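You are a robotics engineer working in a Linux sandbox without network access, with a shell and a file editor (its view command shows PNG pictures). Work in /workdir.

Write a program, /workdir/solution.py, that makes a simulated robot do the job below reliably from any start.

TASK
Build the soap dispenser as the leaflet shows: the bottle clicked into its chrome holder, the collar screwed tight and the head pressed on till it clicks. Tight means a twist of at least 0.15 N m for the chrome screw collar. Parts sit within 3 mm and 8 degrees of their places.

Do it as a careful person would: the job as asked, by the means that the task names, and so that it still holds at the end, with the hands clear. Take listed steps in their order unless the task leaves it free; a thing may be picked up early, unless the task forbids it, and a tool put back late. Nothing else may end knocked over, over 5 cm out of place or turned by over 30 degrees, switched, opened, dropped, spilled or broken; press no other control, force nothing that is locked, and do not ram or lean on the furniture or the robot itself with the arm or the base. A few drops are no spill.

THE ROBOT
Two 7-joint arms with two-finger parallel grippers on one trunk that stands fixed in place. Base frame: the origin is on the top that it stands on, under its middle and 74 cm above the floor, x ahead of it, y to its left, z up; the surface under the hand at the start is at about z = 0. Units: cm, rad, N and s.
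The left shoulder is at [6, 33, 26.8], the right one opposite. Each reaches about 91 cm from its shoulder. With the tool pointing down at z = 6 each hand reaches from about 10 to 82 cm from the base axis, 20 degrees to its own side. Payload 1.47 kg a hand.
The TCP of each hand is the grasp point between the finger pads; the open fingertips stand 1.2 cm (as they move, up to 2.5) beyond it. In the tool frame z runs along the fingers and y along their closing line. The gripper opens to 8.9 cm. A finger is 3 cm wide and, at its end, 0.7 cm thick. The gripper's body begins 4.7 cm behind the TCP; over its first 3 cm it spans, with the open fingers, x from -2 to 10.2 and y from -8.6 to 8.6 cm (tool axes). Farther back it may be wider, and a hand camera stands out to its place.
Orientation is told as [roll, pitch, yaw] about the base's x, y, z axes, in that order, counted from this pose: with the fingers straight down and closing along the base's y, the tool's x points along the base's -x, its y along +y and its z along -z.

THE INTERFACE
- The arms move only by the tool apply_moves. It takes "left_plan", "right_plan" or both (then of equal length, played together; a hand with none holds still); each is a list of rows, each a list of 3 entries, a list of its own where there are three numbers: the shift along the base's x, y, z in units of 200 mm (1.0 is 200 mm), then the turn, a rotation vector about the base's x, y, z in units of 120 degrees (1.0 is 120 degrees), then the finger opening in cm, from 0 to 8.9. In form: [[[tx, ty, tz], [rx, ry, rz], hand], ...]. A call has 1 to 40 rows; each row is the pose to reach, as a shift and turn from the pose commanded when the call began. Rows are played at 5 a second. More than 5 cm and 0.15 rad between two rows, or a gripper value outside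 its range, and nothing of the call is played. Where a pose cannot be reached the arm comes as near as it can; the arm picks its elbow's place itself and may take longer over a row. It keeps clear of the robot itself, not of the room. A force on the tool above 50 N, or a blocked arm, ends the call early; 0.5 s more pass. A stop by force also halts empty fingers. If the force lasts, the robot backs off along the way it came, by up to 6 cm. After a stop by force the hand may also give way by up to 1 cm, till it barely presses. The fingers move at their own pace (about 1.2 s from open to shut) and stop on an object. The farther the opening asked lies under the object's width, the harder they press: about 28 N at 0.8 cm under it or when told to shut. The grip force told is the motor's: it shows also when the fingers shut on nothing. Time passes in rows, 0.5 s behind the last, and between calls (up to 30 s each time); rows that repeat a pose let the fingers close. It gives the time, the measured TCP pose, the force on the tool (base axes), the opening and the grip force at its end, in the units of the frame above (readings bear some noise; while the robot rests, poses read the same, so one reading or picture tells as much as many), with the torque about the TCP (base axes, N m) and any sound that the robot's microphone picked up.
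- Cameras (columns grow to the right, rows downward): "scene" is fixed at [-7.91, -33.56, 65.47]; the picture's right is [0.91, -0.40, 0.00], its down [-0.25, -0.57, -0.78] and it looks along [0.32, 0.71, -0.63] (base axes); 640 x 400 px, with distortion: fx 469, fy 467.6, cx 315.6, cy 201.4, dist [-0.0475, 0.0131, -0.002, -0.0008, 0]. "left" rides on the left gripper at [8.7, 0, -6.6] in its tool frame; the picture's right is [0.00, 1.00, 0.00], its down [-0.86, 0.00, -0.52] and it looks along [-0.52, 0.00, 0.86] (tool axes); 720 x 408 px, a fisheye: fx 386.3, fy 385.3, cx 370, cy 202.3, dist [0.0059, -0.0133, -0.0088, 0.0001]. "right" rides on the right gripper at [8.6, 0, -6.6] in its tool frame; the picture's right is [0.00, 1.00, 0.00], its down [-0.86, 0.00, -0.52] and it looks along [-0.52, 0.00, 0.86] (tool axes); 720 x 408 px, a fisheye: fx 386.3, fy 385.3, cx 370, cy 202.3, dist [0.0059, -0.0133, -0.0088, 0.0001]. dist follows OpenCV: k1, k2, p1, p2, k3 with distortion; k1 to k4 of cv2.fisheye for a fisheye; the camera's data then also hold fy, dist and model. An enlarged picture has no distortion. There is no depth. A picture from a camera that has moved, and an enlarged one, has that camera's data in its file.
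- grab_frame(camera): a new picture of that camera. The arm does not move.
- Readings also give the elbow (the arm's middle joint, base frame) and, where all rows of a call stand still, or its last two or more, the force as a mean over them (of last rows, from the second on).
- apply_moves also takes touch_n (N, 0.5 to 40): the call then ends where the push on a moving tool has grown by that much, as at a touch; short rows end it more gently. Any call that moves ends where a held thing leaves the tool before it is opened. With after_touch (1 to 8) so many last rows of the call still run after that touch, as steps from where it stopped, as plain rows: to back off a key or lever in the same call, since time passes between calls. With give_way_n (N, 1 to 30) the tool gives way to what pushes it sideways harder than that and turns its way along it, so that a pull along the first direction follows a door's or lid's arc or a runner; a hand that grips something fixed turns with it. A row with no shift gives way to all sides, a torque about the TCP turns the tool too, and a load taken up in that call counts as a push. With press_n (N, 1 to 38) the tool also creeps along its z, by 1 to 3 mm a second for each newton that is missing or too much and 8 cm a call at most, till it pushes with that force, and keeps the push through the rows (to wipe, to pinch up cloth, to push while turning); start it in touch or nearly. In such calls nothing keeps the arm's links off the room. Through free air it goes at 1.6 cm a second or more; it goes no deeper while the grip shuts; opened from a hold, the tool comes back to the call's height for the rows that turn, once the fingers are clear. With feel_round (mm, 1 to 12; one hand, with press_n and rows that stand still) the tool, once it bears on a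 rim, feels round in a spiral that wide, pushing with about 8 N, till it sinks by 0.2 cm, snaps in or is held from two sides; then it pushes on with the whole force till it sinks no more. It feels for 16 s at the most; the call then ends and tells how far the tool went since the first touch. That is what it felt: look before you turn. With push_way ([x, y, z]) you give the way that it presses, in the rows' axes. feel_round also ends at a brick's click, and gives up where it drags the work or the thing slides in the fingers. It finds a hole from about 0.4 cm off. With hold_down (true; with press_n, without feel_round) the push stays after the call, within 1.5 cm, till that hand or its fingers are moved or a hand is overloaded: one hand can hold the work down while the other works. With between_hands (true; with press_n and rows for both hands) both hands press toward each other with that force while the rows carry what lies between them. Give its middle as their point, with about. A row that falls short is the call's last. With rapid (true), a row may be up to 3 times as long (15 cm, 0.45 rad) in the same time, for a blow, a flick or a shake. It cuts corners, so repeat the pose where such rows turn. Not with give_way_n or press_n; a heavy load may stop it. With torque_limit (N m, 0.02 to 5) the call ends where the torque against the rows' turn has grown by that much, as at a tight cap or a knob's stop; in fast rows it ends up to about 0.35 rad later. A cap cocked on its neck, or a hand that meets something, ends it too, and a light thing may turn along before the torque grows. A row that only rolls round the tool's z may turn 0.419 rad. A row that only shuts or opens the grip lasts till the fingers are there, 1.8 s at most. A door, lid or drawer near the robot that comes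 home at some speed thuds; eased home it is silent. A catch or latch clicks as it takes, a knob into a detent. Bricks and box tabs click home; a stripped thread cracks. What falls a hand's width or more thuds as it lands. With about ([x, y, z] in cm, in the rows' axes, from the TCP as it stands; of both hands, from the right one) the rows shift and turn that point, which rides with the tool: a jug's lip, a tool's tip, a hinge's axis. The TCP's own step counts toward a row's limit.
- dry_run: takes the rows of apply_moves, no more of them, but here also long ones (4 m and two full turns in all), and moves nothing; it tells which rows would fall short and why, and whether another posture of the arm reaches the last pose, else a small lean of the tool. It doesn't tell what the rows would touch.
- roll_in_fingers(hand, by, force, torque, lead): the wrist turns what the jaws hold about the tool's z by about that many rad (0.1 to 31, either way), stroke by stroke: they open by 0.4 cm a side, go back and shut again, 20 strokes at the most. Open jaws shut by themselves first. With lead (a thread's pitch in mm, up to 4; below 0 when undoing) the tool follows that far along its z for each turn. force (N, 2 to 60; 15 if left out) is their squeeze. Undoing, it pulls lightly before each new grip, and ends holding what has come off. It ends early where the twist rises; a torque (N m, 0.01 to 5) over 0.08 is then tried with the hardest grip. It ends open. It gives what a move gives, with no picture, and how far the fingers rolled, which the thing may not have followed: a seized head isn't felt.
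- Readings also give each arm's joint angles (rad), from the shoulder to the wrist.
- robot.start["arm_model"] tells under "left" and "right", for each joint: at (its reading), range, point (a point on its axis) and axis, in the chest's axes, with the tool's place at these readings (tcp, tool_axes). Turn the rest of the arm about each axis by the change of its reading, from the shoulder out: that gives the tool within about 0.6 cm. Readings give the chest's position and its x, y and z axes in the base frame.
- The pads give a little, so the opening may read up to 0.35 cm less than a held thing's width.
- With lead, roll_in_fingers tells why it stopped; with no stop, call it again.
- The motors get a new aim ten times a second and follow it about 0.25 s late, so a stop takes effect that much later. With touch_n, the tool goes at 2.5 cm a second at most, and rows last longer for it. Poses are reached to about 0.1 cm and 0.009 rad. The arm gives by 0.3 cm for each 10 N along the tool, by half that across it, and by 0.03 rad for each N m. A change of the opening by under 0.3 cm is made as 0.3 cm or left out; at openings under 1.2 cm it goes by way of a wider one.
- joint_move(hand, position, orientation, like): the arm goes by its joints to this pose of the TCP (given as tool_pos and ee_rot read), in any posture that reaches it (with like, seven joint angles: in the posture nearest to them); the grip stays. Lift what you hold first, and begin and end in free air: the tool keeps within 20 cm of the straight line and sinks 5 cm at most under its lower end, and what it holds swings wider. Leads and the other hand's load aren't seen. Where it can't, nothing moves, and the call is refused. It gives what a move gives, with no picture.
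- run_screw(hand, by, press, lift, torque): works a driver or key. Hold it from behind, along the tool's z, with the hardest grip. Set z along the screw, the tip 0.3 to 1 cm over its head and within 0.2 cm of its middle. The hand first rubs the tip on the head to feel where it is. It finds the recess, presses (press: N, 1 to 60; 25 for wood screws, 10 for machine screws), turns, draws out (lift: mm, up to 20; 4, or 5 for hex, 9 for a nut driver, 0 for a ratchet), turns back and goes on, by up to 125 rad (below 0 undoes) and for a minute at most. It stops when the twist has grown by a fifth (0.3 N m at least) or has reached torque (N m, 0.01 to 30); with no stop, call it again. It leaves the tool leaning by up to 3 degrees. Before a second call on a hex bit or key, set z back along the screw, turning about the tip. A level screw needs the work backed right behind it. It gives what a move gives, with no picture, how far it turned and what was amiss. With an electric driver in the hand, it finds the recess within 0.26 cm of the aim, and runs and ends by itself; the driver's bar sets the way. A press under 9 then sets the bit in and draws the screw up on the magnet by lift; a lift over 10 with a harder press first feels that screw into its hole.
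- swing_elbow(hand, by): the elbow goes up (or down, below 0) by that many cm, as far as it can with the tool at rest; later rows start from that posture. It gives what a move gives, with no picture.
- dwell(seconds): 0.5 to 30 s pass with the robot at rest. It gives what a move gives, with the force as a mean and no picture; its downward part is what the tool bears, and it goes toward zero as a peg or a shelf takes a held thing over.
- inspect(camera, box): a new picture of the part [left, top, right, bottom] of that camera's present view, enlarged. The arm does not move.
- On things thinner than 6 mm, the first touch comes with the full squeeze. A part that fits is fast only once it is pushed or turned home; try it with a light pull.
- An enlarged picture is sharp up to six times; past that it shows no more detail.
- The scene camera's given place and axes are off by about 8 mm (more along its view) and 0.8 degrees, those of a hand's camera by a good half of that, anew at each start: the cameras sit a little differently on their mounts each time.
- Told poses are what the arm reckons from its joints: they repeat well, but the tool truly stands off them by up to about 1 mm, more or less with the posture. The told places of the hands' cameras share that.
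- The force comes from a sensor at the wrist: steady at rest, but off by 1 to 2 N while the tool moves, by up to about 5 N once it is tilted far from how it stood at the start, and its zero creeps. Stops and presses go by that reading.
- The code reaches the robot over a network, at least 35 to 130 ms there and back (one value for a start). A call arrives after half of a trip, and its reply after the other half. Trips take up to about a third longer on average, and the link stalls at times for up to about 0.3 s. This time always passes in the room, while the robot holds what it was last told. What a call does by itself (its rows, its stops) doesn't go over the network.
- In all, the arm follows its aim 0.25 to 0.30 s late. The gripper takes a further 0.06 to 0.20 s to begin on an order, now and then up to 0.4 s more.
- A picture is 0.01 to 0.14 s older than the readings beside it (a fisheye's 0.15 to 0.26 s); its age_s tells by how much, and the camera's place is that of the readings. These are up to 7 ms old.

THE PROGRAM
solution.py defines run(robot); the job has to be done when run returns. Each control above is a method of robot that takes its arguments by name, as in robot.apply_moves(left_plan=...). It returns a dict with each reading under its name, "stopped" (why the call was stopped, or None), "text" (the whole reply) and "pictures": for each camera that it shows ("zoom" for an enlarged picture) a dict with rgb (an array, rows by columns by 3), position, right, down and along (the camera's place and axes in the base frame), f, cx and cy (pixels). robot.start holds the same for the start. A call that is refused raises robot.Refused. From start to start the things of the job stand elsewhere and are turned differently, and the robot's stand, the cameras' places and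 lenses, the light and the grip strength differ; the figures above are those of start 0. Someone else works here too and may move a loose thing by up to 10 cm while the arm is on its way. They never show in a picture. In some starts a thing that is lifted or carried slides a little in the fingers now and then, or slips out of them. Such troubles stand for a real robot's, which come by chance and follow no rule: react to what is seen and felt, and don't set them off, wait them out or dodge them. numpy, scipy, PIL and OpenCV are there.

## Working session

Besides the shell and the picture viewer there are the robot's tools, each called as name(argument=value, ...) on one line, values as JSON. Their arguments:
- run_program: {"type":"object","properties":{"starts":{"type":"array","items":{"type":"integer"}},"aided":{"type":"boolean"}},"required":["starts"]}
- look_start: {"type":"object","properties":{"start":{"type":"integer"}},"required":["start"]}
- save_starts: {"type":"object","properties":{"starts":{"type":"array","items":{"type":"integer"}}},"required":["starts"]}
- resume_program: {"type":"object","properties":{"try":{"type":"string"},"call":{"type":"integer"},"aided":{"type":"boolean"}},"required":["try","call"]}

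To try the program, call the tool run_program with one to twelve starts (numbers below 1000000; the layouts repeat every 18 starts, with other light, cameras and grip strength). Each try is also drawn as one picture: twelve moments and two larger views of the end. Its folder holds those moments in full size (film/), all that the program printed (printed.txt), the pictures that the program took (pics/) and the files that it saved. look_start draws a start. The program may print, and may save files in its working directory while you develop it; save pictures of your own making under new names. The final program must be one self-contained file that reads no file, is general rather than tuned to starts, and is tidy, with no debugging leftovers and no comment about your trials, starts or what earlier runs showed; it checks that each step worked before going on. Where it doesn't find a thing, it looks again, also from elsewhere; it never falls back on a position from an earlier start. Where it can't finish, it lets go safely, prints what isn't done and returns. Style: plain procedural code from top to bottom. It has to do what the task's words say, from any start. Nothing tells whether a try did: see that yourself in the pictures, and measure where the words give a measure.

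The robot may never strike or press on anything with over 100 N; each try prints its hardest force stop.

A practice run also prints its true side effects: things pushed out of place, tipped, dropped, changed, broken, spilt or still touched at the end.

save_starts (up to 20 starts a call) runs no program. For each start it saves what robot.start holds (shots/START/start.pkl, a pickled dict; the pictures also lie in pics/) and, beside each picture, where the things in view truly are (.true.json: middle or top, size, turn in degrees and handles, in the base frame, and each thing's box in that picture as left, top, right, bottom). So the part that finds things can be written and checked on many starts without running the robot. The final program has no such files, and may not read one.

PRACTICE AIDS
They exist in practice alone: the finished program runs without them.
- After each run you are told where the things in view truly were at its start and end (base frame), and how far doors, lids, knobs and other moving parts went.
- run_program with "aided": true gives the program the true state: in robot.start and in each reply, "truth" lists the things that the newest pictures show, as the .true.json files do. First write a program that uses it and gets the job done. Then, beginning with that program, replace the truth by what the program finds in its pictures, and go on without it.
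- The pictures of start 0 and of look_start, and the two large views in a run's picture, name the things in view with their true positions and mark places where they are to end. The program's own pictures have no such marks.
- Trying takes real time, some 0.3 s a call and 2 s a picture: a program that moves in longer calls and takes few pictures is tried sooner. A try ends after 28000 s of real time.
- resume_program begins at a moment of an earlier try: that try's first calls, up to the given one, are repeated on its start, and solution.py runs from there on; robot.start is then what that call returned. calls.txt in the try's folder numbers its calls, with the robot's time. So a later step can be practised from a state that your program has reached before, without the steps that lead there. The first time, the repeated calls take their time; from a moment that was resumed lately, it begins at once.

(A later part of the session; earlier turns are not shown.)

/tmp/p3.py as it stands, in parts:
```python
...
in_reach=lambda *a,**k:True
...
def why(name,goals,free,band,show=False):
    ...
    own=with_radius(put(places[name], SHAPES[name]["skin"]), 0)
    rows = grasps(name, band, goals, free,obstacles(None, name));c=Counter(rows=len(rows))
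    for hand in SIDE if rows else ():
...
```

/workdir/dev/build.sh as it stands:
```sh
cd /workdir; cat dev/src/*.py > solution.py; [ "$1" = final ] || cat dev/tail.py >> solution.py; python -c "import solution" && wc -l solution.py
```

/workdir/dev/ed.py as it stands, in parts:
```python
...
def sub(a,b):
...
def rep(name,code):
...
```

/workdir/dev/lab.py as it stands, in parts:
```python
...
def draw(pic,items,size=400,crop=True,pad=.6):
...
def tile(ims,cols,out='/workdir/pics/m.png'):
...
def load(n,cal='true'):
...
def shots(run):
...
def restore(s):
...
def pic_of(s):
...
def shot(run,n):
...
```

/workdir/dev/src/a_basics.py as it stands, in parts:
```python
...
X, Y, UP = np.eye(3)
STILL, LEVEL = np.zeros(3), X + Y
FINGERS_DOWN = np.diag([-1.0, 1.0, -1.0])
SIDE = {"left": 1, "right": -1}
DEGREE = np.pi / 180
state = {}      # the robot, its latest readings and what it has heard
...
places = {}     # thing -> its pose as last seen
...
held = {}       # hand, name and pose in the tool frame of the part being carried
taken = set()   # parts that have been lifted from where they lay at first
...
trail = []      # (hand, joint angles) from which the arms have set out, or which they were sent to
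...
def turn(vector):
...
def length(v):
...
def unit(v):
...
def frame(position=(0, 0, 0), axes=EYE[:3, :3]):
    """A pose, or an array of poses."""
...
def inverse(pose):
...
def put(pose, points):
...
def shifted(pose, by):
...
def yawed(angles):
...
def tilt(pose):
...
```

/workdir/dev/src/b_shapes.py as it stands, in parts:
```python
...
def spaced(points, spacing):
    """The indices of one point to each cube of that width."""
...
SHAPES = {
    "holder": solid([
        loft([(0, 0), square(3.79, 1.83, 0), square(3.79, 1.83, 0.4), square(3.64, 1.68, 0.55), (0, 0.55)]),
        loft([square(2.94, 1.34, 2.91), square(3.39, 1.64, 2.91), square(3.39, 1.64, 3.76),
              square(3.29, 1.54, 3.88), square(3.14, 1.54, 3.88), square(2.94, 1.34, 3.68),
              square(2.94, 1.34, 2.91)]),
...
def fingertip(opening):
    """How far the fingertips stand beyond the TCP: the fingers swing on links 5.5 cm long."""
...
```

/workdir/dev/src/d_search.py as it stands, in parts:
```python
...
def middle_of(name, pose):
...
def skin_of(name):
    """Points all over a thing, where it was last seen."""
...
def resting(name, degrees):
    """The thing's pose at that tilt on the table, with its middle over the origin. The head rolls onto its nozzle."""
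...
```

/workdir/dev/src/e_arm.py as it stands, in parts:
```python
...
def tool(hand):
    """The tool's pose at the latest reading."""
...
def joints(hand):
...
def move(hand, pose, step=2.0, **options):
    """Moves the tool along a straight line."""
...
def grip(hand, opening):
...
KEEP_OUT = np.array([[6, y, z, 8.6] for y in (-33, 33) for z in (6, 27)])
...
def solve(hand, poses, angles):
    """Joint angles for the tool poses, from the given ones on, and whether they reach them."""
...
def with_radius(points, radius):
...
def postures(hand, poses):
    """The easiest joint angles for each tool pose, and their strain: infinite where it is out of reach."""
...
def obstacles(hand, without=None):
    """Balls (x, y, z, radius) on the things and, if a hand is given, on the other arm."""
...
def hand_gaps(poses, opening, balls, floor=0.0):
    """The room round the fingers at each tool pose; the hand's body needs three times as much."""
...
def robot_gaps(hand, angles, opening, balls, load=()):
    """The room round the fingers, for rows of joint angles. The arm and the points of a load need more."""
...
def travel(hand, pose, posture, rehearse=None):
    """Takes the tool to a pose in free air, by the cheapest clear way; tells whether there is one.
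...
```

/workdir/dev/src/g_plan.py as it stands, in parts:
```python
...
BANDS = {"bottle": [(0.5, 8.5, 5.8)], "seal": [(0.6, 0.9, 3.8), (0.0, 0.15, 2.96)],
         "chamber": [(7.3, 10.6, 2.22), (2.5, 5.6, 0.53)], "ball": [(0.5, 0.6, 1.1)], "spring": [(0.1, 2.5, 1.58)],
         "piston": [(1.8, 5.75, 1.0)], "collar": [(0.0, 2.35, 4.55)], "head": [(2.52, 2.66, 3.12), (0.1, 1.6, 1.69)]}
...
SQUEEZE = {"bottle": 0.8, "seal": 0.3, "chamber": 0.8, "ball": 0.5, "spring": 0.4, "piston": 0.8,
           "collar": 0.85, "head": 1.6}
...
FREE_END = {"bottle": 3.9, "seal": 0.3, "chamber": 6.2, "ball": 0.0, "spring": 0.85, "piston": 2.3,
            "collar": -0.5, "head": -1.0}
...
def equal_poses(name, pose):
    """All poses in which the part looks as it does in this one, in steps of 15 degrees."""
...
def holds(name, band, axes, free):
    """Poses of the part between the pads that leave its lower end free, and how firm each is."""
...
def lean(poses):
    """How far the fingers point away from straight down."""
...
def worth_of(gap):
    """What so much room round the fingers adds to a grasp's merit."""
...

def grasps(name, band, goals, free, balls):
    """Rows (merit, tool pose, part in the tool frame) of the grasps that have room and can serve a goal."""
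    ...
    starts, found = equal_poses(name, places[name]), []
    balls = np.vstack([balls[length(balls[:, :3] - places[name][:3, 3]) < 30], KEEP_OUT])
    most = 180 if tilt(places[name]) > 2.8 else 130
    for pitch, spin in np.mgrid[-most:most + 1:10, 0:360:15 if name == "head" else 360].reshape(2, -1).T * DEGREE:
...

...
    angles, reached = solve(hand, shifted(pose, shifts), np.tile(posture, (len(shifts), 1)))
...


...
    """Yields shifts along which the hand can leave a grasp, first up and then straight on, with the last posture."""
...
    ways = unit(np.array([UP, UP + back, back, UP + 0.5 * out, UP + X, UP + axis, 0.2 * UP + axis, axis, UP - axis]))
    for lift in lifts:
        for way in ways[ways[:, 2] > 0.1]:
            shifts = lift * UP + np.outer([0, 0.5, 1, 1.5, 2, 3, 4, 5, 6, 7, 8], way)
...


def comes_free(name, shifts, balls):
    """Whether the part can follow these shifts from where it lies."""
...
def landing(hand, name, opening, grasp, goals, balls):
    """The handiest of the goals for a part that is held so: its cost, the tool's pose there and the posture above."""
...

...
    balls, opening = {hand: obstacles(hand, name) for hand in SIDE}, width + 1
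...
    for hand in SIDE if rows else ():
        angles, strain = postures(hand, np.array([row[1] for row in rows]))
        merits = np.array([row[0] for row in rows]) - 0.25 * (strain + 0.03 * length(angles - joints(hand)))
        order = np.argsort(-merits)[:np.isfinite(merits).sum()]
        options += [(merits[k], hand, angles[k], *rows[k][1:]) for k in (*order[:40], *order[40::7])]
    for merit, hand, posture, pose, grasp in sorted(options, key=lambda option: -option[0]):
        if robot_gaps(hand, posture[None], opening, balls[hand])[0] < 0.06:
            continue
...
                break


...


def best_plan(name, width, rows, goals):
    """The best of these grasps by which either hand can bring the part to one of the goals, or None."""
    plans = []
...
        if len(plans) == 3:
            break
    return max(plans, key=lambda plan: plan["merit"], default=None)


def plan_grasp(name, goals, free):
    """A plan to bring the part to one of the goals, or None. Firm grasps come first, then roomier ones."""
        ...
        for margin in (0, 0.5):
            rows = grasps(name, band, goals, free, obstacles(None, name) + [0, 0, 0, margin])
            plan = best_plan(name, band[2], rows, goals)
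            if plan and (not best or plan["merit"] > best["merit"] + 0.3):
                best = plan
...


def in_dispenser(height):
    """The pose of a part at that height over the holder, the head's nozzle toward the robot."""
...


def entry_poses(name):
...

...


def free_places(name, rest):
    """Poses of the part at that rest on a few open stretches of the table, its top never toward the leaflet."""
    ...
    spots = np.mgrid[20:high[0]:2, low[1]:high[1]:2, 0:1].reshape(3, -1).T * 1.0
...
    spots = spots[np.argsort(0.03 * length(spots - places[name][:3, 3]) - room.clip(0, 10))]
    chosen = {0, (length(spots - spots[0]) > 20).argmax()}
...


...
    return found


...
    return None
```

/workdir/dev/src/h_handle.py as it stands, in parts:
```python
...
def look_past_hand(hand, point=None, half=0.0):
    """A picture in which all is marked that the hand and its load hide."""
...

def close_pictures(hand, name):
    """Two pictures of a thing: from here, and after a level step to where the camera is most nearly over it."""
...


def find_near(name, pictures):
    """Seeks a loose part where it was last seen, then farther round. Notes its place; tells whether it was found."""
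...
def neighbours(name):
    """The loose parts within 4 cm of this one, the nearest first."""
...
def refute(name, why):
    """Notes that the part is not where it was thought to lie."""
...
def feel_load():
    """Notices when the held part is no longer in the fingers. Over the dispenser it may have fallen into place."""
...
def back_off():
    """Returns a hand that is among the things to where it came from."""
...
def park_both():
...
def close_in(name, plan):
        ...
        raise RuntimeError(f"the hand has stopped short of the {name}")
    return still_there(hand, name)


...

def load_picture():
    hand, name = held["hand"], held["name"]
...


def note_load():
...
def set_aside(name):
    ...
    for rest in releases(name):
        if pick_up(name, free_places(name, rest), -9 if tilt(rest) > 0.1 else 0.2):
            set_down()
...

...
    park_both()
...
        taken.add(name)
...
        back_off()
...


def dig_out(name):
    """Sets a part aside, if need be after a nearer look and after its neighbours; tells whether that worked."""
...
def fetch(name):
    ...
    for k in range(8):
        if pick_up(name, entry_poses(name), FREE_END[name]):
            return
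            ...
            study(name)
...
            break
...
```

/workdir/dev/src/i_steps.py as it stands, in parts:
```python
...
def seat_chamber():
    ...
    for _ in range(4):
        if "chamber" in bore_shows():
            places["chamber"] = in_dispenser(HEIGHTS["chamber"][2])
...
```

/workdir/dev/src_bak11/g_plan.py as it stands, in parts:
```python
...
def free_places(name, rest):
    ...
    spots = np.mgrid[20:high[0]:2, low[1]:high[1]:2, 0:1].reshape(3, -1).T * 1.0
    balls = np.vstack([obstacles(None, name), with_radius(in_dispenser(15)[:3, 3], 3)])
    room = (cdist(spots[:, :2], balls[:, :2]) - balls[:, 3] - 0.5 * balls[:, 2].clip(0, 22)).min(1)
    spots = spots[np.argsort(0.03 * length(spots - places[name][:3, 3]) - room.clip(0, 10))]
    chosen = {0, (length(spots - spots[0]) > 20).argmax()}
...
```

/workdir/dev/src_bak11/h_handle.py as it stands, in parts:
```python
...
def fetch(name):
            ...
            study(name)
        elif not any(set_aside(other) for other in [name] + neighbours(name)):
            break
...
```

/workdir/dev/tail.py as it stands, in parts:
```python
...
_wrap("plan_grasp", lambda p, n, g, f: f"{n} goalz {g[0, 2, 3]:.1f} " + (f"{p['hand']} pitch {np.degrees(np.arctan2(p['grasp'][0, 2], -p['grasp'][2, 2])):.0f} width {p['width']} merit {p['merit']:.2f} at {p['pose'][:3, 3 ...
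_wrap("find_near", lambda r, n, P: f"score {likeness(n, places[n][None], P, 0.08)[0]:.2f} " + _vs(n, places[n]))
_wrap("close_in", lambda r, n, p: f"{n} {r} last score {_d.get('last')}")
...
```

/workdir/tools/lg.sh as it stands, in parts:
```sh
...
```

```bash
cd /workdir && cat > /tmp/e.py <<'EOF'
exec(open('/workdir/dev/ed.py').read())
rep('clear_ways','''
def posture_after(hand, opening, pose, posture, balls, shifts):
    """The arm's posture when the tool has followed these shifts from a pose; None if it lacks the reach or room."""
    angles, reached = solve(hand, shifted(pose, shifts), np.tile(posture, (len(shifts), 1)))
    return angles[-1] if reached.all() and robot_gaps(hand, angles, opening, balls).min() > 0.06 else None


def clear_ways(plan, lifts):
    """Yields shifts along which the hand can leave a grasp, first up and then straight on, with the last posture."""
    pose = plan["pose"]
    back, axis = -pose[:3, 2], (pose @ plan["grasp"])[:3, 2]
    out = unit((pose[:3, 3] - [6, 33 * SIDE[plan["hand"]], 0]) * LEVEL)
    ways = unit(np.array([UP, UP + back, back, UP + 0.5 * out, UP + X, UP + axis, 0.2 * UP + axis, axis, UP - axis]))
    for lift in lifts:
        for way in ways[ways[:, 2] > 0.1]:
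            shifts = lift * UP + np.outer([0, 0.5, 1, 1.5, 2, 3, 4, 5, 6, 7, 8], way)
            posture = posture_after(*plan["setting"], shifts)
            if posture is not None:
                yield shifts, posture
''')
rep('best_plan','''
def approaches(name, width, rows):
    """Yields a plan for each of these grasps that has a clear way in, the handiest first."""
    balls, opening = {hand: obstacles(hand, name) for hand in SIDE}, width + 1
    own, options = with_radius(skin_of(name), 0), []
    for hand in SIDE if rows else ():
        angles, strain = postures(hand, np.array([row[1] for row in rows]))
        merits = np.array([row[0] for row in rows]) - 0.25 * (strain + 0.03 * length(angles - joints(hand)))
        order = np.argsort(-merits)[:np.isfinite(merits).sum()]
        options += [(merits[k], hand, angles[k], *rows[k][1:]) for k in (*order[:40], *order[40::7])]
    for merit, hand, posture, pose, grasp in sorted(options, key=lambda option: -option[0]):
        if robot_gaps(hand, posture[None], opening, balls[hand])[0] < 0.06:
            continue
        plan = dict(merit=merit, hand=hand, width=width, pose=pose, grasp=grasp,
                    setting=(hand, opening, pose, posture, balls[hand]))
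        for shifts, above in clear_ways(plan, [0]):
            if hand_gaps(shifted(pose, shifts), opening, own).min() > 0.05:
                yield dict(plan, way=shifts[-1], posture=above)
                break


def can_arrive(plan):
    hand, above = plan["hand"], shifted(plan["pose"], plan["way"])
    return (in_reach(hand, plan["pose"]) and in_reach(hand, above)
            and travel(hand, above, plan["posture"], rehearse=plan["width"] + 1))


def best_plan(name, width, rows, goals):
    """The best of these grasps by which either hand can bring the part to one of the goals, or None."""
    plans = []
    for plan in approaches(name, width, rows):
        balls = plan["setting"][-1]
        out = next((shifts for shifts, _ in clear_ways(plan, [0, 0.7]) if comes_free(name, shifts, balls)), None)
        if out is not None and in_reach(plan["hand"], plan["pose"]):
            cost = landing(plan["hand"], name, width + 1, plan["grasp"], goals, balls)[0]
            if cost < np.inf and can_arrive(plan):
                plans.append(dict(plan, merit=plan["merit"] - 0.25 * cost, out=out))
        if len(plans) == 3:
            break
    return max(plans, key=lambda plan: plan["merit"], default=None)
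''')
sub('''def free_places(name, rest):''','''def openness(spots, balls):
    """How much room a hand has at these spots of the table; tall things take up more of it."""
    return (cdist(spots[:, :2], balls[:, :2]) - balls[:, 3] - 0.5 * balls[:, 2].clip(0, 22)).min(1)


def free_places(name, rest):''')
sub('''    balls = np.vstack([obstacles(None, name), with_radius(in_dispenser(15)[:3, 3], 3)])
    room = (cdist(spots[:, :2], balls[:, :2]) - balls[:, 3] - 0.5 * balls[:, 2].clip(0, 22)).min(1)
''','''    room = openness(spots, np.vstack([obstacles(None, name), with_radius(in_dispenser(15)[:3, 3], 3)]))
''')
s=open('/workdir/dev/src/g_plan.py').read()
s=s.rstrip('\n')+'''


def pushes(name, spot, shifts, balls):
    """Rows like those of grasps, with the fingertips just behind the part and room for them along the shifts."""
    own, way, found = with_radius(skin_of(name), 0), unit(shifts[-1]), []
    corners = np.array([[x, y, fingertip(1)] for x in (-1.5, 1.5) for y in (-1.23, 1.23)])
    leanings = [STILL] + [angle * turn(k * np.pi / 4 * UP) @ way for angle in (0.35, 0.65, 0.95) for k in range(8)]
    for leaning in leanings:
        for yaw in np.arctan2(way[1], way[0]) + np.arange(4) * np.pi / 2:
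            axes = turn(leaning) @ turn(yaw * UP) @ FINGERS_DOWN
            tips = corners @ axes.T
            lowest = tips[tips[:, 2] < tips[:, 2].min() + 0.05].mean(0)
            starts = frame(spot - lowest - np.outer(np.arange(1, 9, 0.4), way), axes)
            for pose in starts[hand_gaps(starts, 1, own, -99) > 0.25][:1]:
                room = hand_gaps(shifted(pose, shifts[::2]), 1, balls).min()
                if room > 0.1:
                    found.append((worth_of(room) - 0.4 * lean(pose) ** 2, pose,
                                  inverse(pose) @ equal_poses(name, places[name])[0]))
    return found


def plan_push(name):
    """A plan to push the part a little way toward more open table, or None."""
    points, balls = skin_of(name), obstacles(None, name)
    spot = points.mean(0) * LEVEL + (max(points[:, 2].min(), 0) + 0.3) * UP
    balls = np.vstack([balls[length(balls[:, :3] - spot) < 35], KEEP_OUT])
    ways = yawed(np.arange(16) * np.pi / 8)[:, :3, 0]
    for way in ways[np.argsort(-openness(spot + 5 * ways, balls))[:9]]:
        shifts = np.outer(np.arange(0, 5.1, 0.5), way)
        if spot[0] + shifts[-1, 0] > 3 and comes_free(name, shifts, balls):
            for plan in approaches(name, 0, pushes(name, spot, shifts, balls)):
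                if posture_after(*plan["setting"], shifts) is not None and can_arrive(plan):
                    return dict(plan, out=shifts)
    return None


'''
open('/workdir/dev/src/g_plan.py','w').write(s)
sub('''def dig_out(name):''','''def push_out(name):
    """Pushes a part that no hand can grasp toward the open table; tells whether a hand could get behind it."""
    park_both()
    plan = plan_push(name)
    if plan and close_in(name, plan):
        hand, start = plan["hand"], tool(plan["hand"])
        taken.add(name)
        move(hand, shifted(start, plan["out"][-1]), 0.3, touch_n=4)
        places[name] = shifted(places[name], (tool(hand) - start)[:3, 3] * LEVEL)
        move(hand, start, touch_n=4)
        back_off()
    return bool(plan)


def dig_out(name):''')
sub('''        elif not any(set_aside(other) for other in [name] + neighbours(name)):''','''        elif not (any(set_aside(other) for other in [name] + neighbours(name)) or push_out(name)):''')
EOF
python /tmp/e.py && bash dev/build.sh && cat > /tmp/q1.py <<'EOF'
exec(open('/tmp/p3.py').read())
shot('052_start151',542)
for h in SIDE: state[h+'_joint angles']=state['parked'][h]
trail[:]=[(h,joints(h)) for h in SIDE]
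print(why('spring',free_places('spring',resting('spring',90)),-9,BANDS['spring'][0]))
t=time.time();p=plan_push('spring');print(time.time()-t)
if p:
    print(p['hand'],p['merit'],p['pose'],p['way'],p['out'][-1])
    places['spring']=shifted(places['spring'],.9*p['out'][-1])
    print(bool(plan_grasp('spring',entry_poses('spring'),FREE_END['spring'])),[bool(plan_grasp('spring',free_places('spring',r),-9 if tilt(r)>.1 else .2)) for r in releases('spring')])
EOF
python /tmp/q1.py
```

```text
2306 solution.py
{'rows': 0}
4.250246286392212
```

```bash
cd /workdir && cat > /tmp/q2.py <<'EOF'
exec(open('/tmp/p3.py').read())
shot('052_start151',553);name='spring'
for h in SIDE: state[h+'_joint angles']=state['parked'][h]
trail[:]=[(h,joints(h)) for h in SIDE]
print(places[name])
points, balls = skin_of(name), obstacles(None, name)
spot = points.mean(0) * LEVEL + (max(points[:, 2].min(), 0) + 0.3) * UP
balls = np.vstack([balls[length(balls[:, :3] - spot) < 35], KEEP_OUT])
ways = yawed(np.arange(16) * np.pi / 8)[:, :3, 0]
o=openness(spot + 5 * ways, balls)
for k in np.argsort(-o)[:9]:
    way=ways[k];shifts = np.outer(np.arange(0, 5.1, 0.5), way)
    rows=pushes(name, spot, shifts, balls);c=Counter()
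    for hand in SIDE if rows else ():
        a,s=postures(hand,np.array([r[1] for r in rows]));c[hand+'ik']=int(np.isfinite(s).sum())
        g=robot_gaps(hand,a[np.isfinite(s)],1,obstacles(hand,name)) if np.isfinite(s).any() else np.zeros(0);c[hand+'gap']=int((g>.06).sum())
    A=list(approaches(name,0,rows))
    print(way.round(1),o[k].round(1),comes_free(name,shifts,balls),len(rows),dict(c),len(A),[(p['hand'][0],posture_after(*p['setting'],shifts) is not None,can_arrive(p)) for p in A[:6]])
EOF
python /tmp/q2.py
```

```text
[[-0.    -0.935 -0.354  7.188]
 [ 0.    -0.354  0.935  3.487]
 [-1.     0.     0.     0.776]
 [ 0.     0.     0.     1.   ]]
[0.4 0.9 0. ] -0.4 True 0 {} 0 []
[0.7 0.7 0. ] -0.4 True 0 {} 0 []
[0.9 0.4 0. ] -1.2 True 0 {} 0 []
[0. 1. 0.] -1.3 True 0 {} 0 []
[1. 0. 0.] -2.1 True 0 {} 0 []
[-0.4  0.9  0. ] -2.6 True 0 {} 0 []
[ 0.9 -0.4  0. ] -2.9 True 0 {} 0 []
[ 0.7 -0.7  0. ] -4.0 True 0 {} 0 []
[-0.7  0.7  0. ] -4.3 True 0 {} 0 []
```

```bash
cd /workdir && cat > /tmp/q3.py <<'EOF'
exec(open('/tmp/p3.py').read())
shot('052_start151',553);name='spring'
for h in SIDE: state[h+'_joint angles']=state['parked'][h]
for n in places: print(n,places[n][:3,3].round(1))
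b=state['bags'];print(b[length(b[:,:2])<25])
balls=np.vstack([obstacles(None,name),KEEP_OUT])
st=with_radius(skin_of('stand'),.3);pole=st[length(st[:,:2])<12]
for start in equal_poses(name,places[name])[[0,12,24,36]]:
  for pitch in range(-130,131,10):
    axes = turn(-pitch*DEGREE * Y) @ FINGERS_DOWN
    poses,firm=holds(name,BANDS[name][0],axes,-9)
    T=start@inverse(poses)
    if lean(T[0])>1.6 or T[0][1,2]>0: continue
    g=hand_gaps(T,2.58,balls);k=g.argmax()
    print(pitch,'lean',round(np.degrees(lean(T[0]))),'x',T[0][:3,0].round(1),'gap',g[k].round(2),'table',hand_gaps(T[k:k+1],2.58,balls[:0]).round(2),'pole',hand_gaps(T[k:k+1],2.58,pole,-9).round(2),'keep',hand_gaps(T[k:k+1],2.58,KEEP_OUT,-9).round(2),[postures(h,T[k:k+1])[1].round(1) for h in SIDE])
EOF
python /tmp/q3.py
```

```text
stand [0. 0. 0.]
holder [20. 11. -0.]
leaflet [45.  11.5 -0. ]
seal [20.  10.8 11.3]
chamber [20.  11.1  1.5]
ball [20.  11.   8.1]
bottle [19.9 11.   0.5]
board [ 16.9 -11.2  -0. ]
collar [15.8 22.  -0. ]
head [28.5 18.3 -0. ]
piston [15.9 -6.6  0.8]
spring [7.2 3.5 0.8]
[]
-80 lean 10 x [ 0.3 -0.9  0.2] gap -0.07 table [-0.07] pole [-0.3] keep [3.] [array([0.7]), array([0.4])]
-70 lean 20 x [ 0.3 -0.9  0.3] gap -0.07 table [-0.07] pole [-0.3] keep [2.19] [array([0.8]), array([0.5])]
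-60 lean 30 x [ 0.3 -0.8  0.5] gap -0.11 table [-0.11] pole [-0.3] keep [0.14] [array([0.9]), array([0.5])]
-50 lean 40 x [ 0.3 -0.7  0.6] gap -0.08 table [-0.08] pole [-0.3] keep [-0.24] [array([1.]), array([0.6])]
-40 lean 50 x [ 0.2 -0.6  0.8] gap -0.02 table [-0.02] pole [-0.3] keep [-0.03] [array([1.2]), array([0.6])]
-30 lean 60 x [ 0.2 -0.5  0.9] gap -0.04 table [-0.04] pole [0.01] keep [-0.37] [array([inf]), array([0.6])]
-20 lean 70 x [ 0.1 -0.3  0.9] gap -0.03 table [-0.03] pole [0.48] keep [-1.39] [array([1.1]), array([0.7])]
-10 lean 80 x [ 0.1 -0.2  1. ] gap -0.71 table [-0.71] pole [0.71] keep [-1.46] [array([0.9]), array([0.7])]
0 lean 90 x [ 0. -0.  1.] gap -1.19 table [-1.19] pole [0.71] keep [-1.45] [array([0.9]), array([inf])]
0 lean 90 x [-0.  0. -1.] gap -2.99 table [-2.99] pole [0.01] keep [-1.45] [array([0.6]), array([inf])]
10 lean 80 x [-0.1  0.2 -1. ] gap -2.58 table [-2.58] pole [0.42] keep [-1.46] [array([0.8]), array([0.3])]
20 lean 70 x [-0.1  0.3 -0.9] gap -1.87 table [-1.87] pole [0.58] keep [-1.39] [array([0.8]), array([0.3])]
30 lean 60 x [-0.2  0.5 -0.9] gap -1.19 table [-1.19] pole [0.07] keep [-0.37] [array([3.6]), array([0.2])]
40 lean 50 x [-0.2  0.6 -0.8] gap -0.51 table [-0.51] pole [0.09] keep [-0.34] [array([3.2]), array([0.2])]
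50 lean 40 x [-0.3  0.7 -0.6] gap -0.08 table [-0.08] pole [-0.3] keep [-0.24] [array([0.7]), array([0.2])]
60 lean 30 x [-0.3  0.8 -0.5] gap -0.11 table [-0.11] pole [-0.3] keep [0.14] [array([0.8]), array([0.2])]
70 lean 20 x [-0.3  0.9 -0.3] gap -0.07 table [-0.07] pole [-0.3] keep [2.19] [array([0.8]), array([0.1])]
80 lean 10 x [-0.3  0.9 -0.2] gap -0.07 table [-0.07] pole [-0.3] keep [1.99] [array([0.8]), array([0.1])]
100 lean 10 x [ 0.3 -0.9  0.2] gap -0.04 table [-0.04] pole [-0.3] keep [3.] [array([0.7]), array([0.4])]
110 lean 20 x [ 0.3 -0.9  0.3] gap -0.06 table [-0.06] pole [-0.3] keep [1.65] [array([0.8]), array([0.5])]
120 lean 30 x [ 0.3 -0.8  0.5] gap -0.01 table [-0.01] pole [-0.3] keep [0.55] [array([0.8]), array([0.5])]
130 lean 40 x [ 0.3 -0.7  0.6] gap -0.07 table [-0.07] pole [-0.3] keep [-0.11] [array([1.]), array([0.6])]
-130 lean 40 x [-0.3  0.7 -0.6] gap -0.07 table [-0.07] pole [-0.3] keep [-0.11] [array([0.7]), array([0.2])]
-120 lean 30 x [-0.3  0.8 -0.5] gap -0.01 table [-0.01] pole [-0.3] keep [0.55] [array([0.8]), array([0.1])]
-110 lean 20 x [-0.3  0.9 -0.3] gap -0.06 table [-0.06] pole [-0.3] keep [1.65] [array([0.8]), array([0.1])]
-100 lean 10 x [-0.3  0.9 -0.2] gap -0.04 table [-0.04] pole [-0.3] keep [3.] [array([0.7]), array([0.1])]
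```

```bash
cd /workdir && cat > /tmp/e.py <<'EOF'
exec(open('/workdir/dev/ed.py').read())
rep('pushes','''
def pinches(name, width, balls):
    """Rows like those of grasps, for fingertips that stand round the part any way at all, just above its floor."""
    own, found = with_radius(skin_of(name), 0), []
    spots = own[spaced(own[:, :2], 0.8), :3] * LEVEL + (max(own[:, 2].min(), 0) + 0.25) * UP
    for yaw, pitch in np.mgrid[0:360:15, -50:51:10].reshape(2, -1).T * DEGREE:
        axes = turn(yaw * UP) @ turn(pitch * Y) @ FINGERS_DOWN
        poses = frame(spots - axes @ [-1.5 * np.sign(pitch), 0, fingertip(1.8)], axes)
        x, y, z = put(inverse(poses), own[:, :3]).T
        between = (abs(x) < 1.4) & (abs(y) < width / 2 + 0.5) & (z < 2.3)
        share = between.mean(0) - 0.1 * abs((y * between).sum(0)) / between.sum(0).clip(1)
        share *= hand_gaps(poses, width + 1, own, -99) > 0.25
        best = np.argsort(-share)[:min(3, np.count_nonzero(share > 0.1))]
        for k, room in zip(best, hand_gaps(poses[best], width + 1, balls)):
            if room > 0.1:
                grasp = inverse(poses[k]) @ equal_poses(name, places[name])[0]
                found.append((2 * share[k] + worth_of(room) - 0.4 * pitch ** 2, poses[k], grasp))
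    return sorted(found, key=lambda row: -row[0])[:400]
''')
rep('plan_push','''
def plan_drag(name):
    """A plan to pinch the part and drag it a little way toward more open table, or None."""
    spot, balls = middle_of(name, places[name]), surroundings(name)
    ends = 6 * yawed(np.arange(16) * np.pi / 8)[:, :3, 0] + 0.2 * UP
    ends = ends[np.argsort(-openness(spot + ends, balls) - 0.2 * ends[:, 0] * np.sign(25 - spot[0]))[:8]]
    drags = [shifts for shifts in np.linspace(0, ends, 12, axis=1) if comes_free(name, shifts, balls)]
    for width in (2, 3.5, 5, 7) if drags else ():
        for plan in approaches(name, width, pinches(name, width, np.vstack([balls, KEEP_OUT]))):
            for shifts in drags:
                path = np.vstack([shifts, shifts[-1] + np.linspace(STILL, plan["way"], 5)])
                if posture_after(*plan["setting"], path) is not None and can_arrive(plan):
                    return dict(plan, out=shifts)
    return None
''')
sub('''def grasps(name, band, goals, free, balls):''','''def surroundings(name):
    """Balls on the things that a hand could meet at this part."""
    balls = obstacles(None, name)
    return balls[length(balls[:, :3] - places[name][:3, 3]) < 30]


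def grasps(name, band, goals, free, margin):''')
sub('''    balls = np.vstack([balls[length(balls[:, :3] - places[name][:3, 3]) < 30], KEEP_OUT])
    most''','''    balls = np.vstack([surroundings(name) + [0, 0, 0, margin], KEEP_OUT])
    most''')
sub('''            rows = grasps(name, band, goals, free, obstacles(None, name) + [0, 0, 0, margin])
            plan = best_plan(name, band[2], rows, goals)
''','''            plan = best_plan(name, band[2], grasps(name, band, goals, free, margin), goals)
''')
rep('push_out','''
def drag_out(name):
    """Drags a part that offers no proper grasp toward the open table; tells whether a hand could get at it."""
    park_both()
    plan = plan_drag(name)
    if plan and close_in(name, plan):
        hand, start = plan["hand"], tool(plan["hand"])
        taken.add(name)
        grip(hand, 0.2)
        move(hand, shifted(start, plan["out"][-1]), 0.3, touch_n=5)
        places[name] = shifted(places[name], (tool(hand) - start)[:3, 3] * LEVEL)
        state["way back"] = hand, shifted(tool(hand), plan["way"])
        grip(hand, plan["width"] + 1)
        back_off()
    return bool(plan)
''')
sub("or push_out(name)):","or drag_out(name)):")
EOF
python /tmp/e.py && bash dev/build.sh && sed -i 's/grasps(name, band, goals, free,obstacles(None, name))/grasps(name, band, goals, free,0)/' /tmp/p3.py && cat > /tmp/q1.py <<'EOF'
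exec(open('/tmp/p3.py').read())
shot('052_start151',553)
for h in SIDE: state[h+'_joint angles']=state['parked'][h]
trail[:]=[(h,joints(h)) for h in SIDE]
t=time.time();p=plan_drag('spring');print(time.time()-t)
if p:
    print(p['hand'],p['merit'],p['width'],p['pose'],p['way'],p['out'][-1])
    places['spring']=shifted(places['spring'],p['out'][-1]*LEVEL)
    print(bool(plan_grasp('spring',entry_poses('spring'),FREE_END['spring'])),[bool(plan_grasp('spring',free_places('spring',r),-9 if tilt(r)>.1 else .2)) for r in releases('spring')])
EOF
python /tmp/q1.py
```

```text
2313 solution.py
6.590636968612671
```

```bash
cd /workdir && cat > /tmp/q2.py <<'EOF'
exec(open('/tmp/p3.py').read())
shot('052_start151',553);name='spring'
for h in SIDE: state[h+'_joint angles']=state['parked'][h]
trail[:]=[(h,joints(h)) for h in SIDE]
spot, balls = middle_of(name, places[name]), surroundings(name)
ends = 6 * yawed(np.arange(16) * np.pi / 8)[:, :3, 0] + 0.2 * UP
ends = ends[np.argsort(-openness(spot + ends, balls) - 0.2 * ends[:, 0] * np.sign(25 - spot[0]))[:8]]
drags = [shifts for shifts in np.linspace(0, ends, 12, axis=1) if comes_free(name, shifts, balls)]
print([d[-1].round(1) for d in drags])
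for width in (2,3.5):
    print('open table',len(pinches(name,width,KEEP_OUT[:1])))
    rows=pinches(name, width, np.vstack([balls, KEEP_OUT]));c=Counter()
    for hand in SIDE if rows else ():
        a,s=postures(hand,np.array([r[1] for r in rows]));c[hand+'ik']=int(np.isfinite(s).sum())
        g=robot_gaps(hand,a[np.isfinite(s)],width+1,obstacles(hand,name)) if np.isfinite(s).any() else np.zeros(0);c[hand+'gap']=int((g>.06).sum())
    A=list(approaches(name,width,rows))
    print(width,len(rows),dict(c),len(A))
    for r in rows[:8]: print('   ',round(r[0],2),r[1][:3,3],-r[1][:3,2],r[1][:3,0])
    for p in A[:6]: print(p['hand'],p['way'],[posture_after(*p['setting'],s) is not None for s in drags],can_arrive(p))
EOF
python /tmp/q2.py
```

```text
[array([4.2, 4.2, 0.2]), array([2.3, 5.5, 0.2]), array([5.5, 2.3, 0.2]), array([6. , 0. , 0.2]), array([0. , 6. , 0.2]), array([ 5.5, -2.3,  0.2]), array([-2.3,  5.5,  0.2]), array([ 4.2, -4.2,  0.2])]
open table 294
2 0 {} 0
open table 400
3.5 3 {'leftik': 3, 'leftgap': 3, 'rightik': 3, 'rightgap': 3} 3
    0.96 [6.984 5.281 3.2  ] [0.25  0.433 0.866] [ 0.433  0.75  -0.5  ]
    0.76 [6.677 5.679 3.16 ] [0.321 0.557 0.766] [ 0.383  0.663 -0.643]
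    0.76 [6.677 5.679 3.16 ] [0.321 0.557 0.766] [-0.383 -0.663  0.643]
right [1.035 1.793 7.727] [False, False, False, False, False, False, False, False] True
right [1.368 2.37  7.518] [False, False, False, False, False, False, False, False] True
right [1.368 2.37  7.518] [False, False, False, False, False, False, False, False] True
```

```bash
cd /workdir && cp dev/src/g_plan.py /tmp/g_drag.py && cp dev/src_bak11/g_plan.py dev/src_bak11/h_handle.py dev/src/ && cat > /tmp/e.py <<'EOF'
exec(open('/workdir/dev/ed.py').read())
sub('''def grasps(name, band, goals, free, balls):''','''def surroundings(name, margin=0.0):
    """Balls on all that a hand could meet at this part."""
    balls = obstacles(None, name) + [0, 0, 0, margin]
    return np.vstack([balls[length(balls[:, :3] - places[name][:3, 3]) < 30], KEEP_OUT])


def grasps(name, band, goals, free, balls):''')
sub('''    balls = np.vstack([balls[length(balls[:, :3] - places[name][:3, 3]) < 30], KEEP_OUT])
    most''','''    most''')
sub('''            rows = grasps(name, band, goals, free, obstacles(None, name) + [0, 0, 0, margin])
            plan = best_plan(name, band[2], rows, goals)
''','''            plan = best_plan(name, band[2], grasps(name, band, goals, free, surroundings(name, margin)), goals)
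''')
sub('''def clear_ways(''','''def pinches(name, width, balls):
    """Rows like those of grasps, for fingertips that stand round the part any way at all, just above its floor."""
    own, start, found = with_radius(skin_of(name), 0), equal_poses(name, places[name])[0], []
    spots = own[spaced(own[:, :2], 0.6), :3] * LEVEL + (max(own[:, 2].min(), 0) + 0.25) * UP
    for yaw, pitch in np.mgrid[0:360:10, -50:51:10].reshape(2, -1).T * DEGREE:
        axes = turn(yaw * UP) @ turn(pitch * Y) @ FINGERS_DOWN
        poses = frame(spots - axes @ [-1.5 * np.sign(pitch), 0, fingertip(1.8)], axes)
        x, y, z = put(inverse(poses), own[:, :3]).T
        between = (abs(x) < 1.4) & (abs(y) < width / 2 + 0.5) & (z < 2.3)
        share = between.mean(0) - 0.1 * abs((y * between).sum(0)) / between.sum(0).clip(1)
        share *= hand_gaps(poses, width + 1, own, -99) > 0.25
        best = np.argsort(-share)[:min(6, np.count_nonzero(share > 0.1))]
        merits = 2 * share[best] + worth_of(hand_gaps(poses[best], width + 1, balls)) - 0.4 * pitch ** 2
        found += [(merit, pose, inverse(pose) @ start) for merit, pose in zip(merits, poses[best]) if merit > -3]
    return sorted(found, key=lambda row: -row[0])[:400]


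def clear_ways(''')
sub('''def in_dispenser(height):''','''def plan_pinch(name):
    """A plan to take the part from whatever side has room and to put it elsewhere as it lies, or None."""
    foot = middle_of(name, places[name]) * LEVEL + skin_of(name)[:, 2].min() * UP
    goals = free_places(name, shifted(equal_poses(name, places[name])[0], -foot))
    plans = (best_plan(name, width, pinches(name, width, surroundings(name)), goals) for width in (2.7, 4.2, 6.5))
    return next((dict(plan, pinch=True) for plan in plans if plan), None)


def in_dispenser(height):''')
rep('pick_up','''
def close_on(name, plan):
    """Closes the fingers on the part and notes how they hold it. In a mere pinch it may turn, and is looked at anew."""
    hand, width = plan["hand"], plan["width"]
    if "pinch" in plan:
        grip(hand, 0.2)
        width = state[hand + "_opening"]
        find_near(name, [look_past_hand(hand)])
    elif name == "seal" and width < 3 and tilt(places[name]) > 2.8:
        grip(hand, width + 0.4)    # on its back it offers so little hold that the fingers first rest on its flange
        move(hand, shifted(tool(hand), -0.5 * UP), 0.03, touch_n=2)
    pose = nearest_to(plan["grasp"], inverse(tool(hand)) @ equal_poses(name, places[name]))
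    if "pinch" not in plan:
        grip(hand, max(width - SQUEEZE[name], 0.2))
        pose = shifted(pose, -middle_of(name, pose) * Y)
    if abs(state[hand + "_opening"] - width + 0.05) > 0.25 or state[hand + "_gripper_force"] < 4:
        grip(hand, plan["width"] + 1.0)
        refute(name, "is not between the fingers")
    held.update(hand=hand, name=name, width=width, pose=pose)
    taken.add(name)
    note_load()


def pick_up(name, planner, *wishes):
    """Lifts the part in a grasp that the planner finds for these wishes; tells whether it finds one."""
    for _ in range(6):
        park_both()
        plan = planner(name, *wishes)
        if not plan:
            return False
        if close_in(name, plan):
            break
    else:
        raise RuntimeError(f"the {name} does not lie as it seemed to")
    close_on(name, plan)
    hand, start = plan["hand"], tool(plan["hand"])
    for shift in plan["out"][[0, 6]]:
        if shift.any() and move(hand, shifted(start, shift), 0.4, touch_n=10):
            feel_load()
            move(hand, start, 0.4, touch_n=10)
            let_go()
            raise RuntimeError(f"the {name} is caught on something")
    state["way back"] = hand, shifted(start, plan["out"][-1])
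    back_off()
    return True
''')
sub("if pick_up(name, free_places(name, rest), -9","if pick_up(name, plan_grasp, free_places(name, rest), -9")
sub("if pick_up(name, entry_poses(name), FREE_END[name]):","if pick_up(name, plan_grasp, entry_poses(name), FREE_END[name]):")
sub('''        elif not any(set_aside(other) for other in [name] + neighbours(name)):
            break
''','''        elif not any(set_aside(other) for other in [name] + neighbours(name)):
            if not pick_up(name, plan_pinch):
                break
            set_down()
''')
EOF
python /tmp/e.py && bash dev/build.sh && sed -i 's/grasps(name, band, goals, free,0)/grasps(name, band, goals, free,surroundings(name))/' /tmp/p3.py && cat > /tmp/q1.py <<'EOF'
exec(open('/tmp/p3.py').read())
shot('052_start151',553)
for h in SIDE: state[h+'_joint angles']=state['parked'][h]
trail[:]=[(h,joints(h)) for h in SIDE]
t=time.time();print(len(pinches('spring',2.7,surroundings('spring'))));p=plan_pinch('spring');print(time.time()-t)
if p: print(p['hand'],p['merit'],p['width'],p['pose'],p['way'],p['out'][-1],middle_of('spring',p['grasp']))
EOF
python /tmp/q1.py
```

```text
2275 solution.py
9
6.341726303100586
right 0.822010703186576 2.7 [[ 0.433  0.866 -0.25   6.984]
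 [ 0.75  -0.5   -0.433  5.281]
 [-0.5    0.    -0.866  3.2  ]
 [ 0.     0.     0.     1.   ]] [1.035 1.793 7.727] [1.035 1.793 7.727] [0.654 0.087 2.421]
```

```bash
cd /workdir && ls runs/052_start151 runs/052_start151/pics | head -20; cat runs/052_start151/pics/000_left.json 2>/dev/null | head -c 600; grep -n 'lenses' dev/src/*.py | cut -c1-140
```

```text
runs/052_start151:
calls.txt
film
film.png
log.txt
pics
printed.txt
shots.pkl
solution.py

runs/052_start151/pics:
000_left.json
000_left.png
000_right.json
000_right.png
000_scene.json
000_scene.png
010_zoom.json
010_zoom.png
014_zoom.json
{"position": [34.29, 40.78, 35.29], "right": [-0.0001, 1.0, 0.0], "down": [0.8558, 0.0001, 0.5173], "along": [0.5173, 0.0001, -0.8558], "f": 386.3, "cx": 370.0, "cy": 202.3, "fy": 385.3, "dist": [0.0059, -0.0133, -0.0088, 0.0001], "model": "fisheye", "age_s": 0.208}dev/src/e_arm.py:58:        lens, ray = state["lenses"][hand], put(inverse(tool(hand) @ mounts[hand]), point[None])[0]
dev/src/i_steps.py:399:    state.update(robot.start, robot=robot, lenses=robot.start["pictures"], sounds=[], bags=np.zeros((0, 4)),
```

```bash
cd /workdir && cat > dev/resume.py <<'EOF'
# resume.py RUN CALL : appends a practice-only hook that restores the program's memory as of that call
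import sys,pickle,json,base64,zlib
run,n=sys.argv[1],int(sys.argv[2])
s=[s for s in pickle.load(open(f'/workdir/runs/{run}/shots.pkl','rb')) if s['n']<=n][-1]
d={k:s[k] for k in ('places','held','mounts','taken','openings','built','refuted')}
d['state']={k:s['state'][k] for k in ('bags','room','sounds','parked','arm_model','askew','way back','chest position','chest axes')}
d['state']['lenses']={h:json.load(open(f'/workdir/runs/{run}/pics/000_{h}.json')) for h in ('left','right')}
b=base64.b64encode(zlib.compress(pickle.dumps(d))).decode()
open('/workdir/solution.py','a').write(f'''

def begin(robot):
    import base64, zlib
    d = pickle.loads(zlib.decompress(base64.b64decode("{b}")))
    for g, k in ((places, "places"), (held, "held"), (mounts, "mounts"), (state, "state"), (taken, "taken"), (openings, "openings")): g.update(d[k])
    built[:] = d["built"]
    state.update(robot.start, robot=robot, mishaps=1)
    trail[:] = [(h, joints(h)) for h in SIDE]
''')
EOF
sed -i 's/^_wrap("find_near"/_wrap("plan_pinch", lambda p, n: f"{n} " + (f"{p['"'"'hand'"'"']} width {p['"'"'width'"'"']} merit {p['"'"'merit'"'"']:.2f}" if p else "NONE"))\n_wrap("find_near"/' dev/tail.py && bash dev/build.sh && python dev/resume.py 052_start151 545 && python -c "import solution"
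```

```text
2276 solution.py
```

resume_program(try="052_start151", call=545)

```text
start 151: the program ran to its end; ended at 1498 s after 539 calls; force stops 0; side effects: none; picture: runs/053_start151/film.png
truly, at the start (base frame, cm): blue neck seal middle [38.4, 14.6, 0.5], turned -30.0 degrees; white pump chamber middle [23.8, 0.7, 1.0], turned 109.0 degrees; green pump piston middle [16.0, -6.7, 4.2], turned -50.0 degrees; frosted square bottle middle [31.4, 30.8, 2.9], turned -162.0 degrees; chrome screw collar middle [15.9, 22.0, 1.7], turned 84.0 degrees; chrome pump head middle [28.2, 16.6, 1.4], turned -13.0 degrees; leaflet middle [54.6, 10.8, 13.3], turned -93.0 degrees; wash bag middle [38.5, 64.1, 6.3], turned -6.0 degrees; pump parts board middle [17.0, -11.4, 4.4], turned -50.0 degrees; wash bag middle [38.4, -41.8, 6.3], turned 6.0 degrees
truly, at the end (base frame, cm): blue neck seal middle [19.9, 11.1, 11.7], turned -46.0 degrees; white pump chamber middle [19.9, 11.0, 7.0], turned 116.0 degrees; green pump piston middle [19.9, 11.0, 14.0], turned -32.0 degrees; frosted square bottle middle [19.9, 11.0, 6.2], turned 0.0 degrees; chrome screw collar middle [19.9, 11.0, 12.0], turned 108.0 degrees; chrome pump head middle [18.2, 10.9, 17.7], turned -87.0 degrees; wash bag middle [38.4, -41.8, 6.3], turned 6.0 degrees
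The dispenser is built.
```

```bash
cd /workdir; bash tools/lg.sh 053_start151 | head -48; python - <<'EOF'
exec(open('/workdir/dev/lab.py').read())
run='053_start151';ims=[]
for s in shots(run):
    if len(s['built'])==4 and s['who'][-1]!='close_pictures' and ('load_picture' in s['who'] or 'still_there' in s['who'] or 'bore_shows' in s['who']):
        restore(s);p=pic_of(s)
        T=s['tool']@held['pose'] if held else places['spring']
        im=draw(p,[(SHAPES['spring'],T)],320,False);cv2.putText(im,str(s['n']),(5,20),0,.7,(0,255,0),2);ims.append(im)
tile(ims[:15],5)
EOF
```

```text
[0] plan_grasp spring goalz 11.8 NONE
[8] find_near score 0.40 spring tilt 90.0
[11] plan_grasp spring goalz 11.8 NONE
[11] plan_grasp spring goalz 0.0 NONE
[11] plan_grasp spring goalz 0.8 NONE
[11] plan_grasp spring goalz 2.0 NONE
[21] plan_pinch spring right width 2.7 merit 0.90
[30] find_near score 0.46 spring tilt 90.0
[30] close_in spring False last score [0.46]
[38] plan_pinch spring right width 2.7 merit 0.69
[46] find_near score 0.42 spring tilt 90.0
[51] close_in spring True last score [0.42]
[53] find_near score 0.35 spring tilt 90.0
[54] note_load in tool [0.54 0.02 2.5 ] spring tilt 90.0
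[57] measure_load scores [0.5] in tool [0.54 0.02 2.5 ] spring tilt 90.0
[58] measure_load scores [0.5] in tool [0.54 0.02 2.5 ] spring tilt 90.0
[64] measure_load scores [0.53] in tool [0.54 0.02 2.5 ] spring tilt 90.0
[84] plan_grasp spring goalz 11.8 right pitch 90 width 1.58 merit 0.49 at [33.99 -1.87 2.91] way [0. 0. 8.]
[92] find_near score 0.47 spring tilt 90.0
[97] close_in spring True last score [0.47]
[99] note_load in tool [-1.13 0.01 2.09] spring tilt 90.3
[102] measure_load scores [0.56] in tool [-1.13 0.01 2.09] spring tilt 90.5
[111] aim score [0.37] spot [19.91 10.99 0. ] chamber tilt 0.0
[112] measure_load scores [0.46] in tool [-1.13 0.01 2.09] spring tilt 0.1
[115] lower spring True bottom [19.92 10.94 11.89]
[126] bore_shows ('chamber', 'ball', 'spring') [0.66]
[126] build_in ===== spring DONE t=943.1 real=662 clicks 1 pops 0 (25s)
[138] plan_grasp piston goalz 10.6 left pitch 0 width 1.0 merit 2.23 at [15.91 -6.6 6.1 ] way [0. 0. 8.] (14s)
[146] find_near score 0.31 piston tilt 0.0
[151] close_in piston True last score [0.31]
[153] note_load in tool [ 0.01 -0.02 1.91] piston tilt 0.0
[156] measure_load scores [0.34] in tool [ 0.01 -0.02 1.91] piston tilt 0.0
[164] aim score [0.34] spot [19.92 10.96 0. ] chamber tilt 0.0
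[165] measure_load scores [0.34] in tool [-0.01 -0.01 2.22] piston tilt 0.4
[178] lower piston True bottom [20. 11.04 10.81]
[207] press_on top 17.46 clicks 1 pops 0
[207] build_in ===== piston DONE t=1047.5 real=795 clicks 1 pops 0 (17s)
[239] plan_grasp collar goalz 11.0 right pitch -20 width 4.55 merit 1.61 at [15.48 22.2 3.08] way [0. 0. 8.] (15s)
[249] find_near score 0.47 collar tilt 0.0
[254] close_in collar True last score [0.47]
[256] note_load in tool [ 0.75 -0. 1.21] collar tilt 0.1
[259] measure_load scores [0.46] in tool [ 0.75 -0. 1.21] collar tilt 0.0
[267] aim score [0.26] spot [19.96 10.93 0. ] chamber tilt 0.0
[272] aim score [0.41] spot [19.97 11.02 0. ] piston tilt 1.1
[273] measure_load scores [0.53] in tool [ 0.75 -0. 1.21] collar tilt 0.2
[276] lower collar True bottom [19.94 11. 14.19]
[279] lower collar True bottom [20.02 11.01 11. ]
[293] see_on_dispenser score [0.37 0.39] collar tilt 0.4
```

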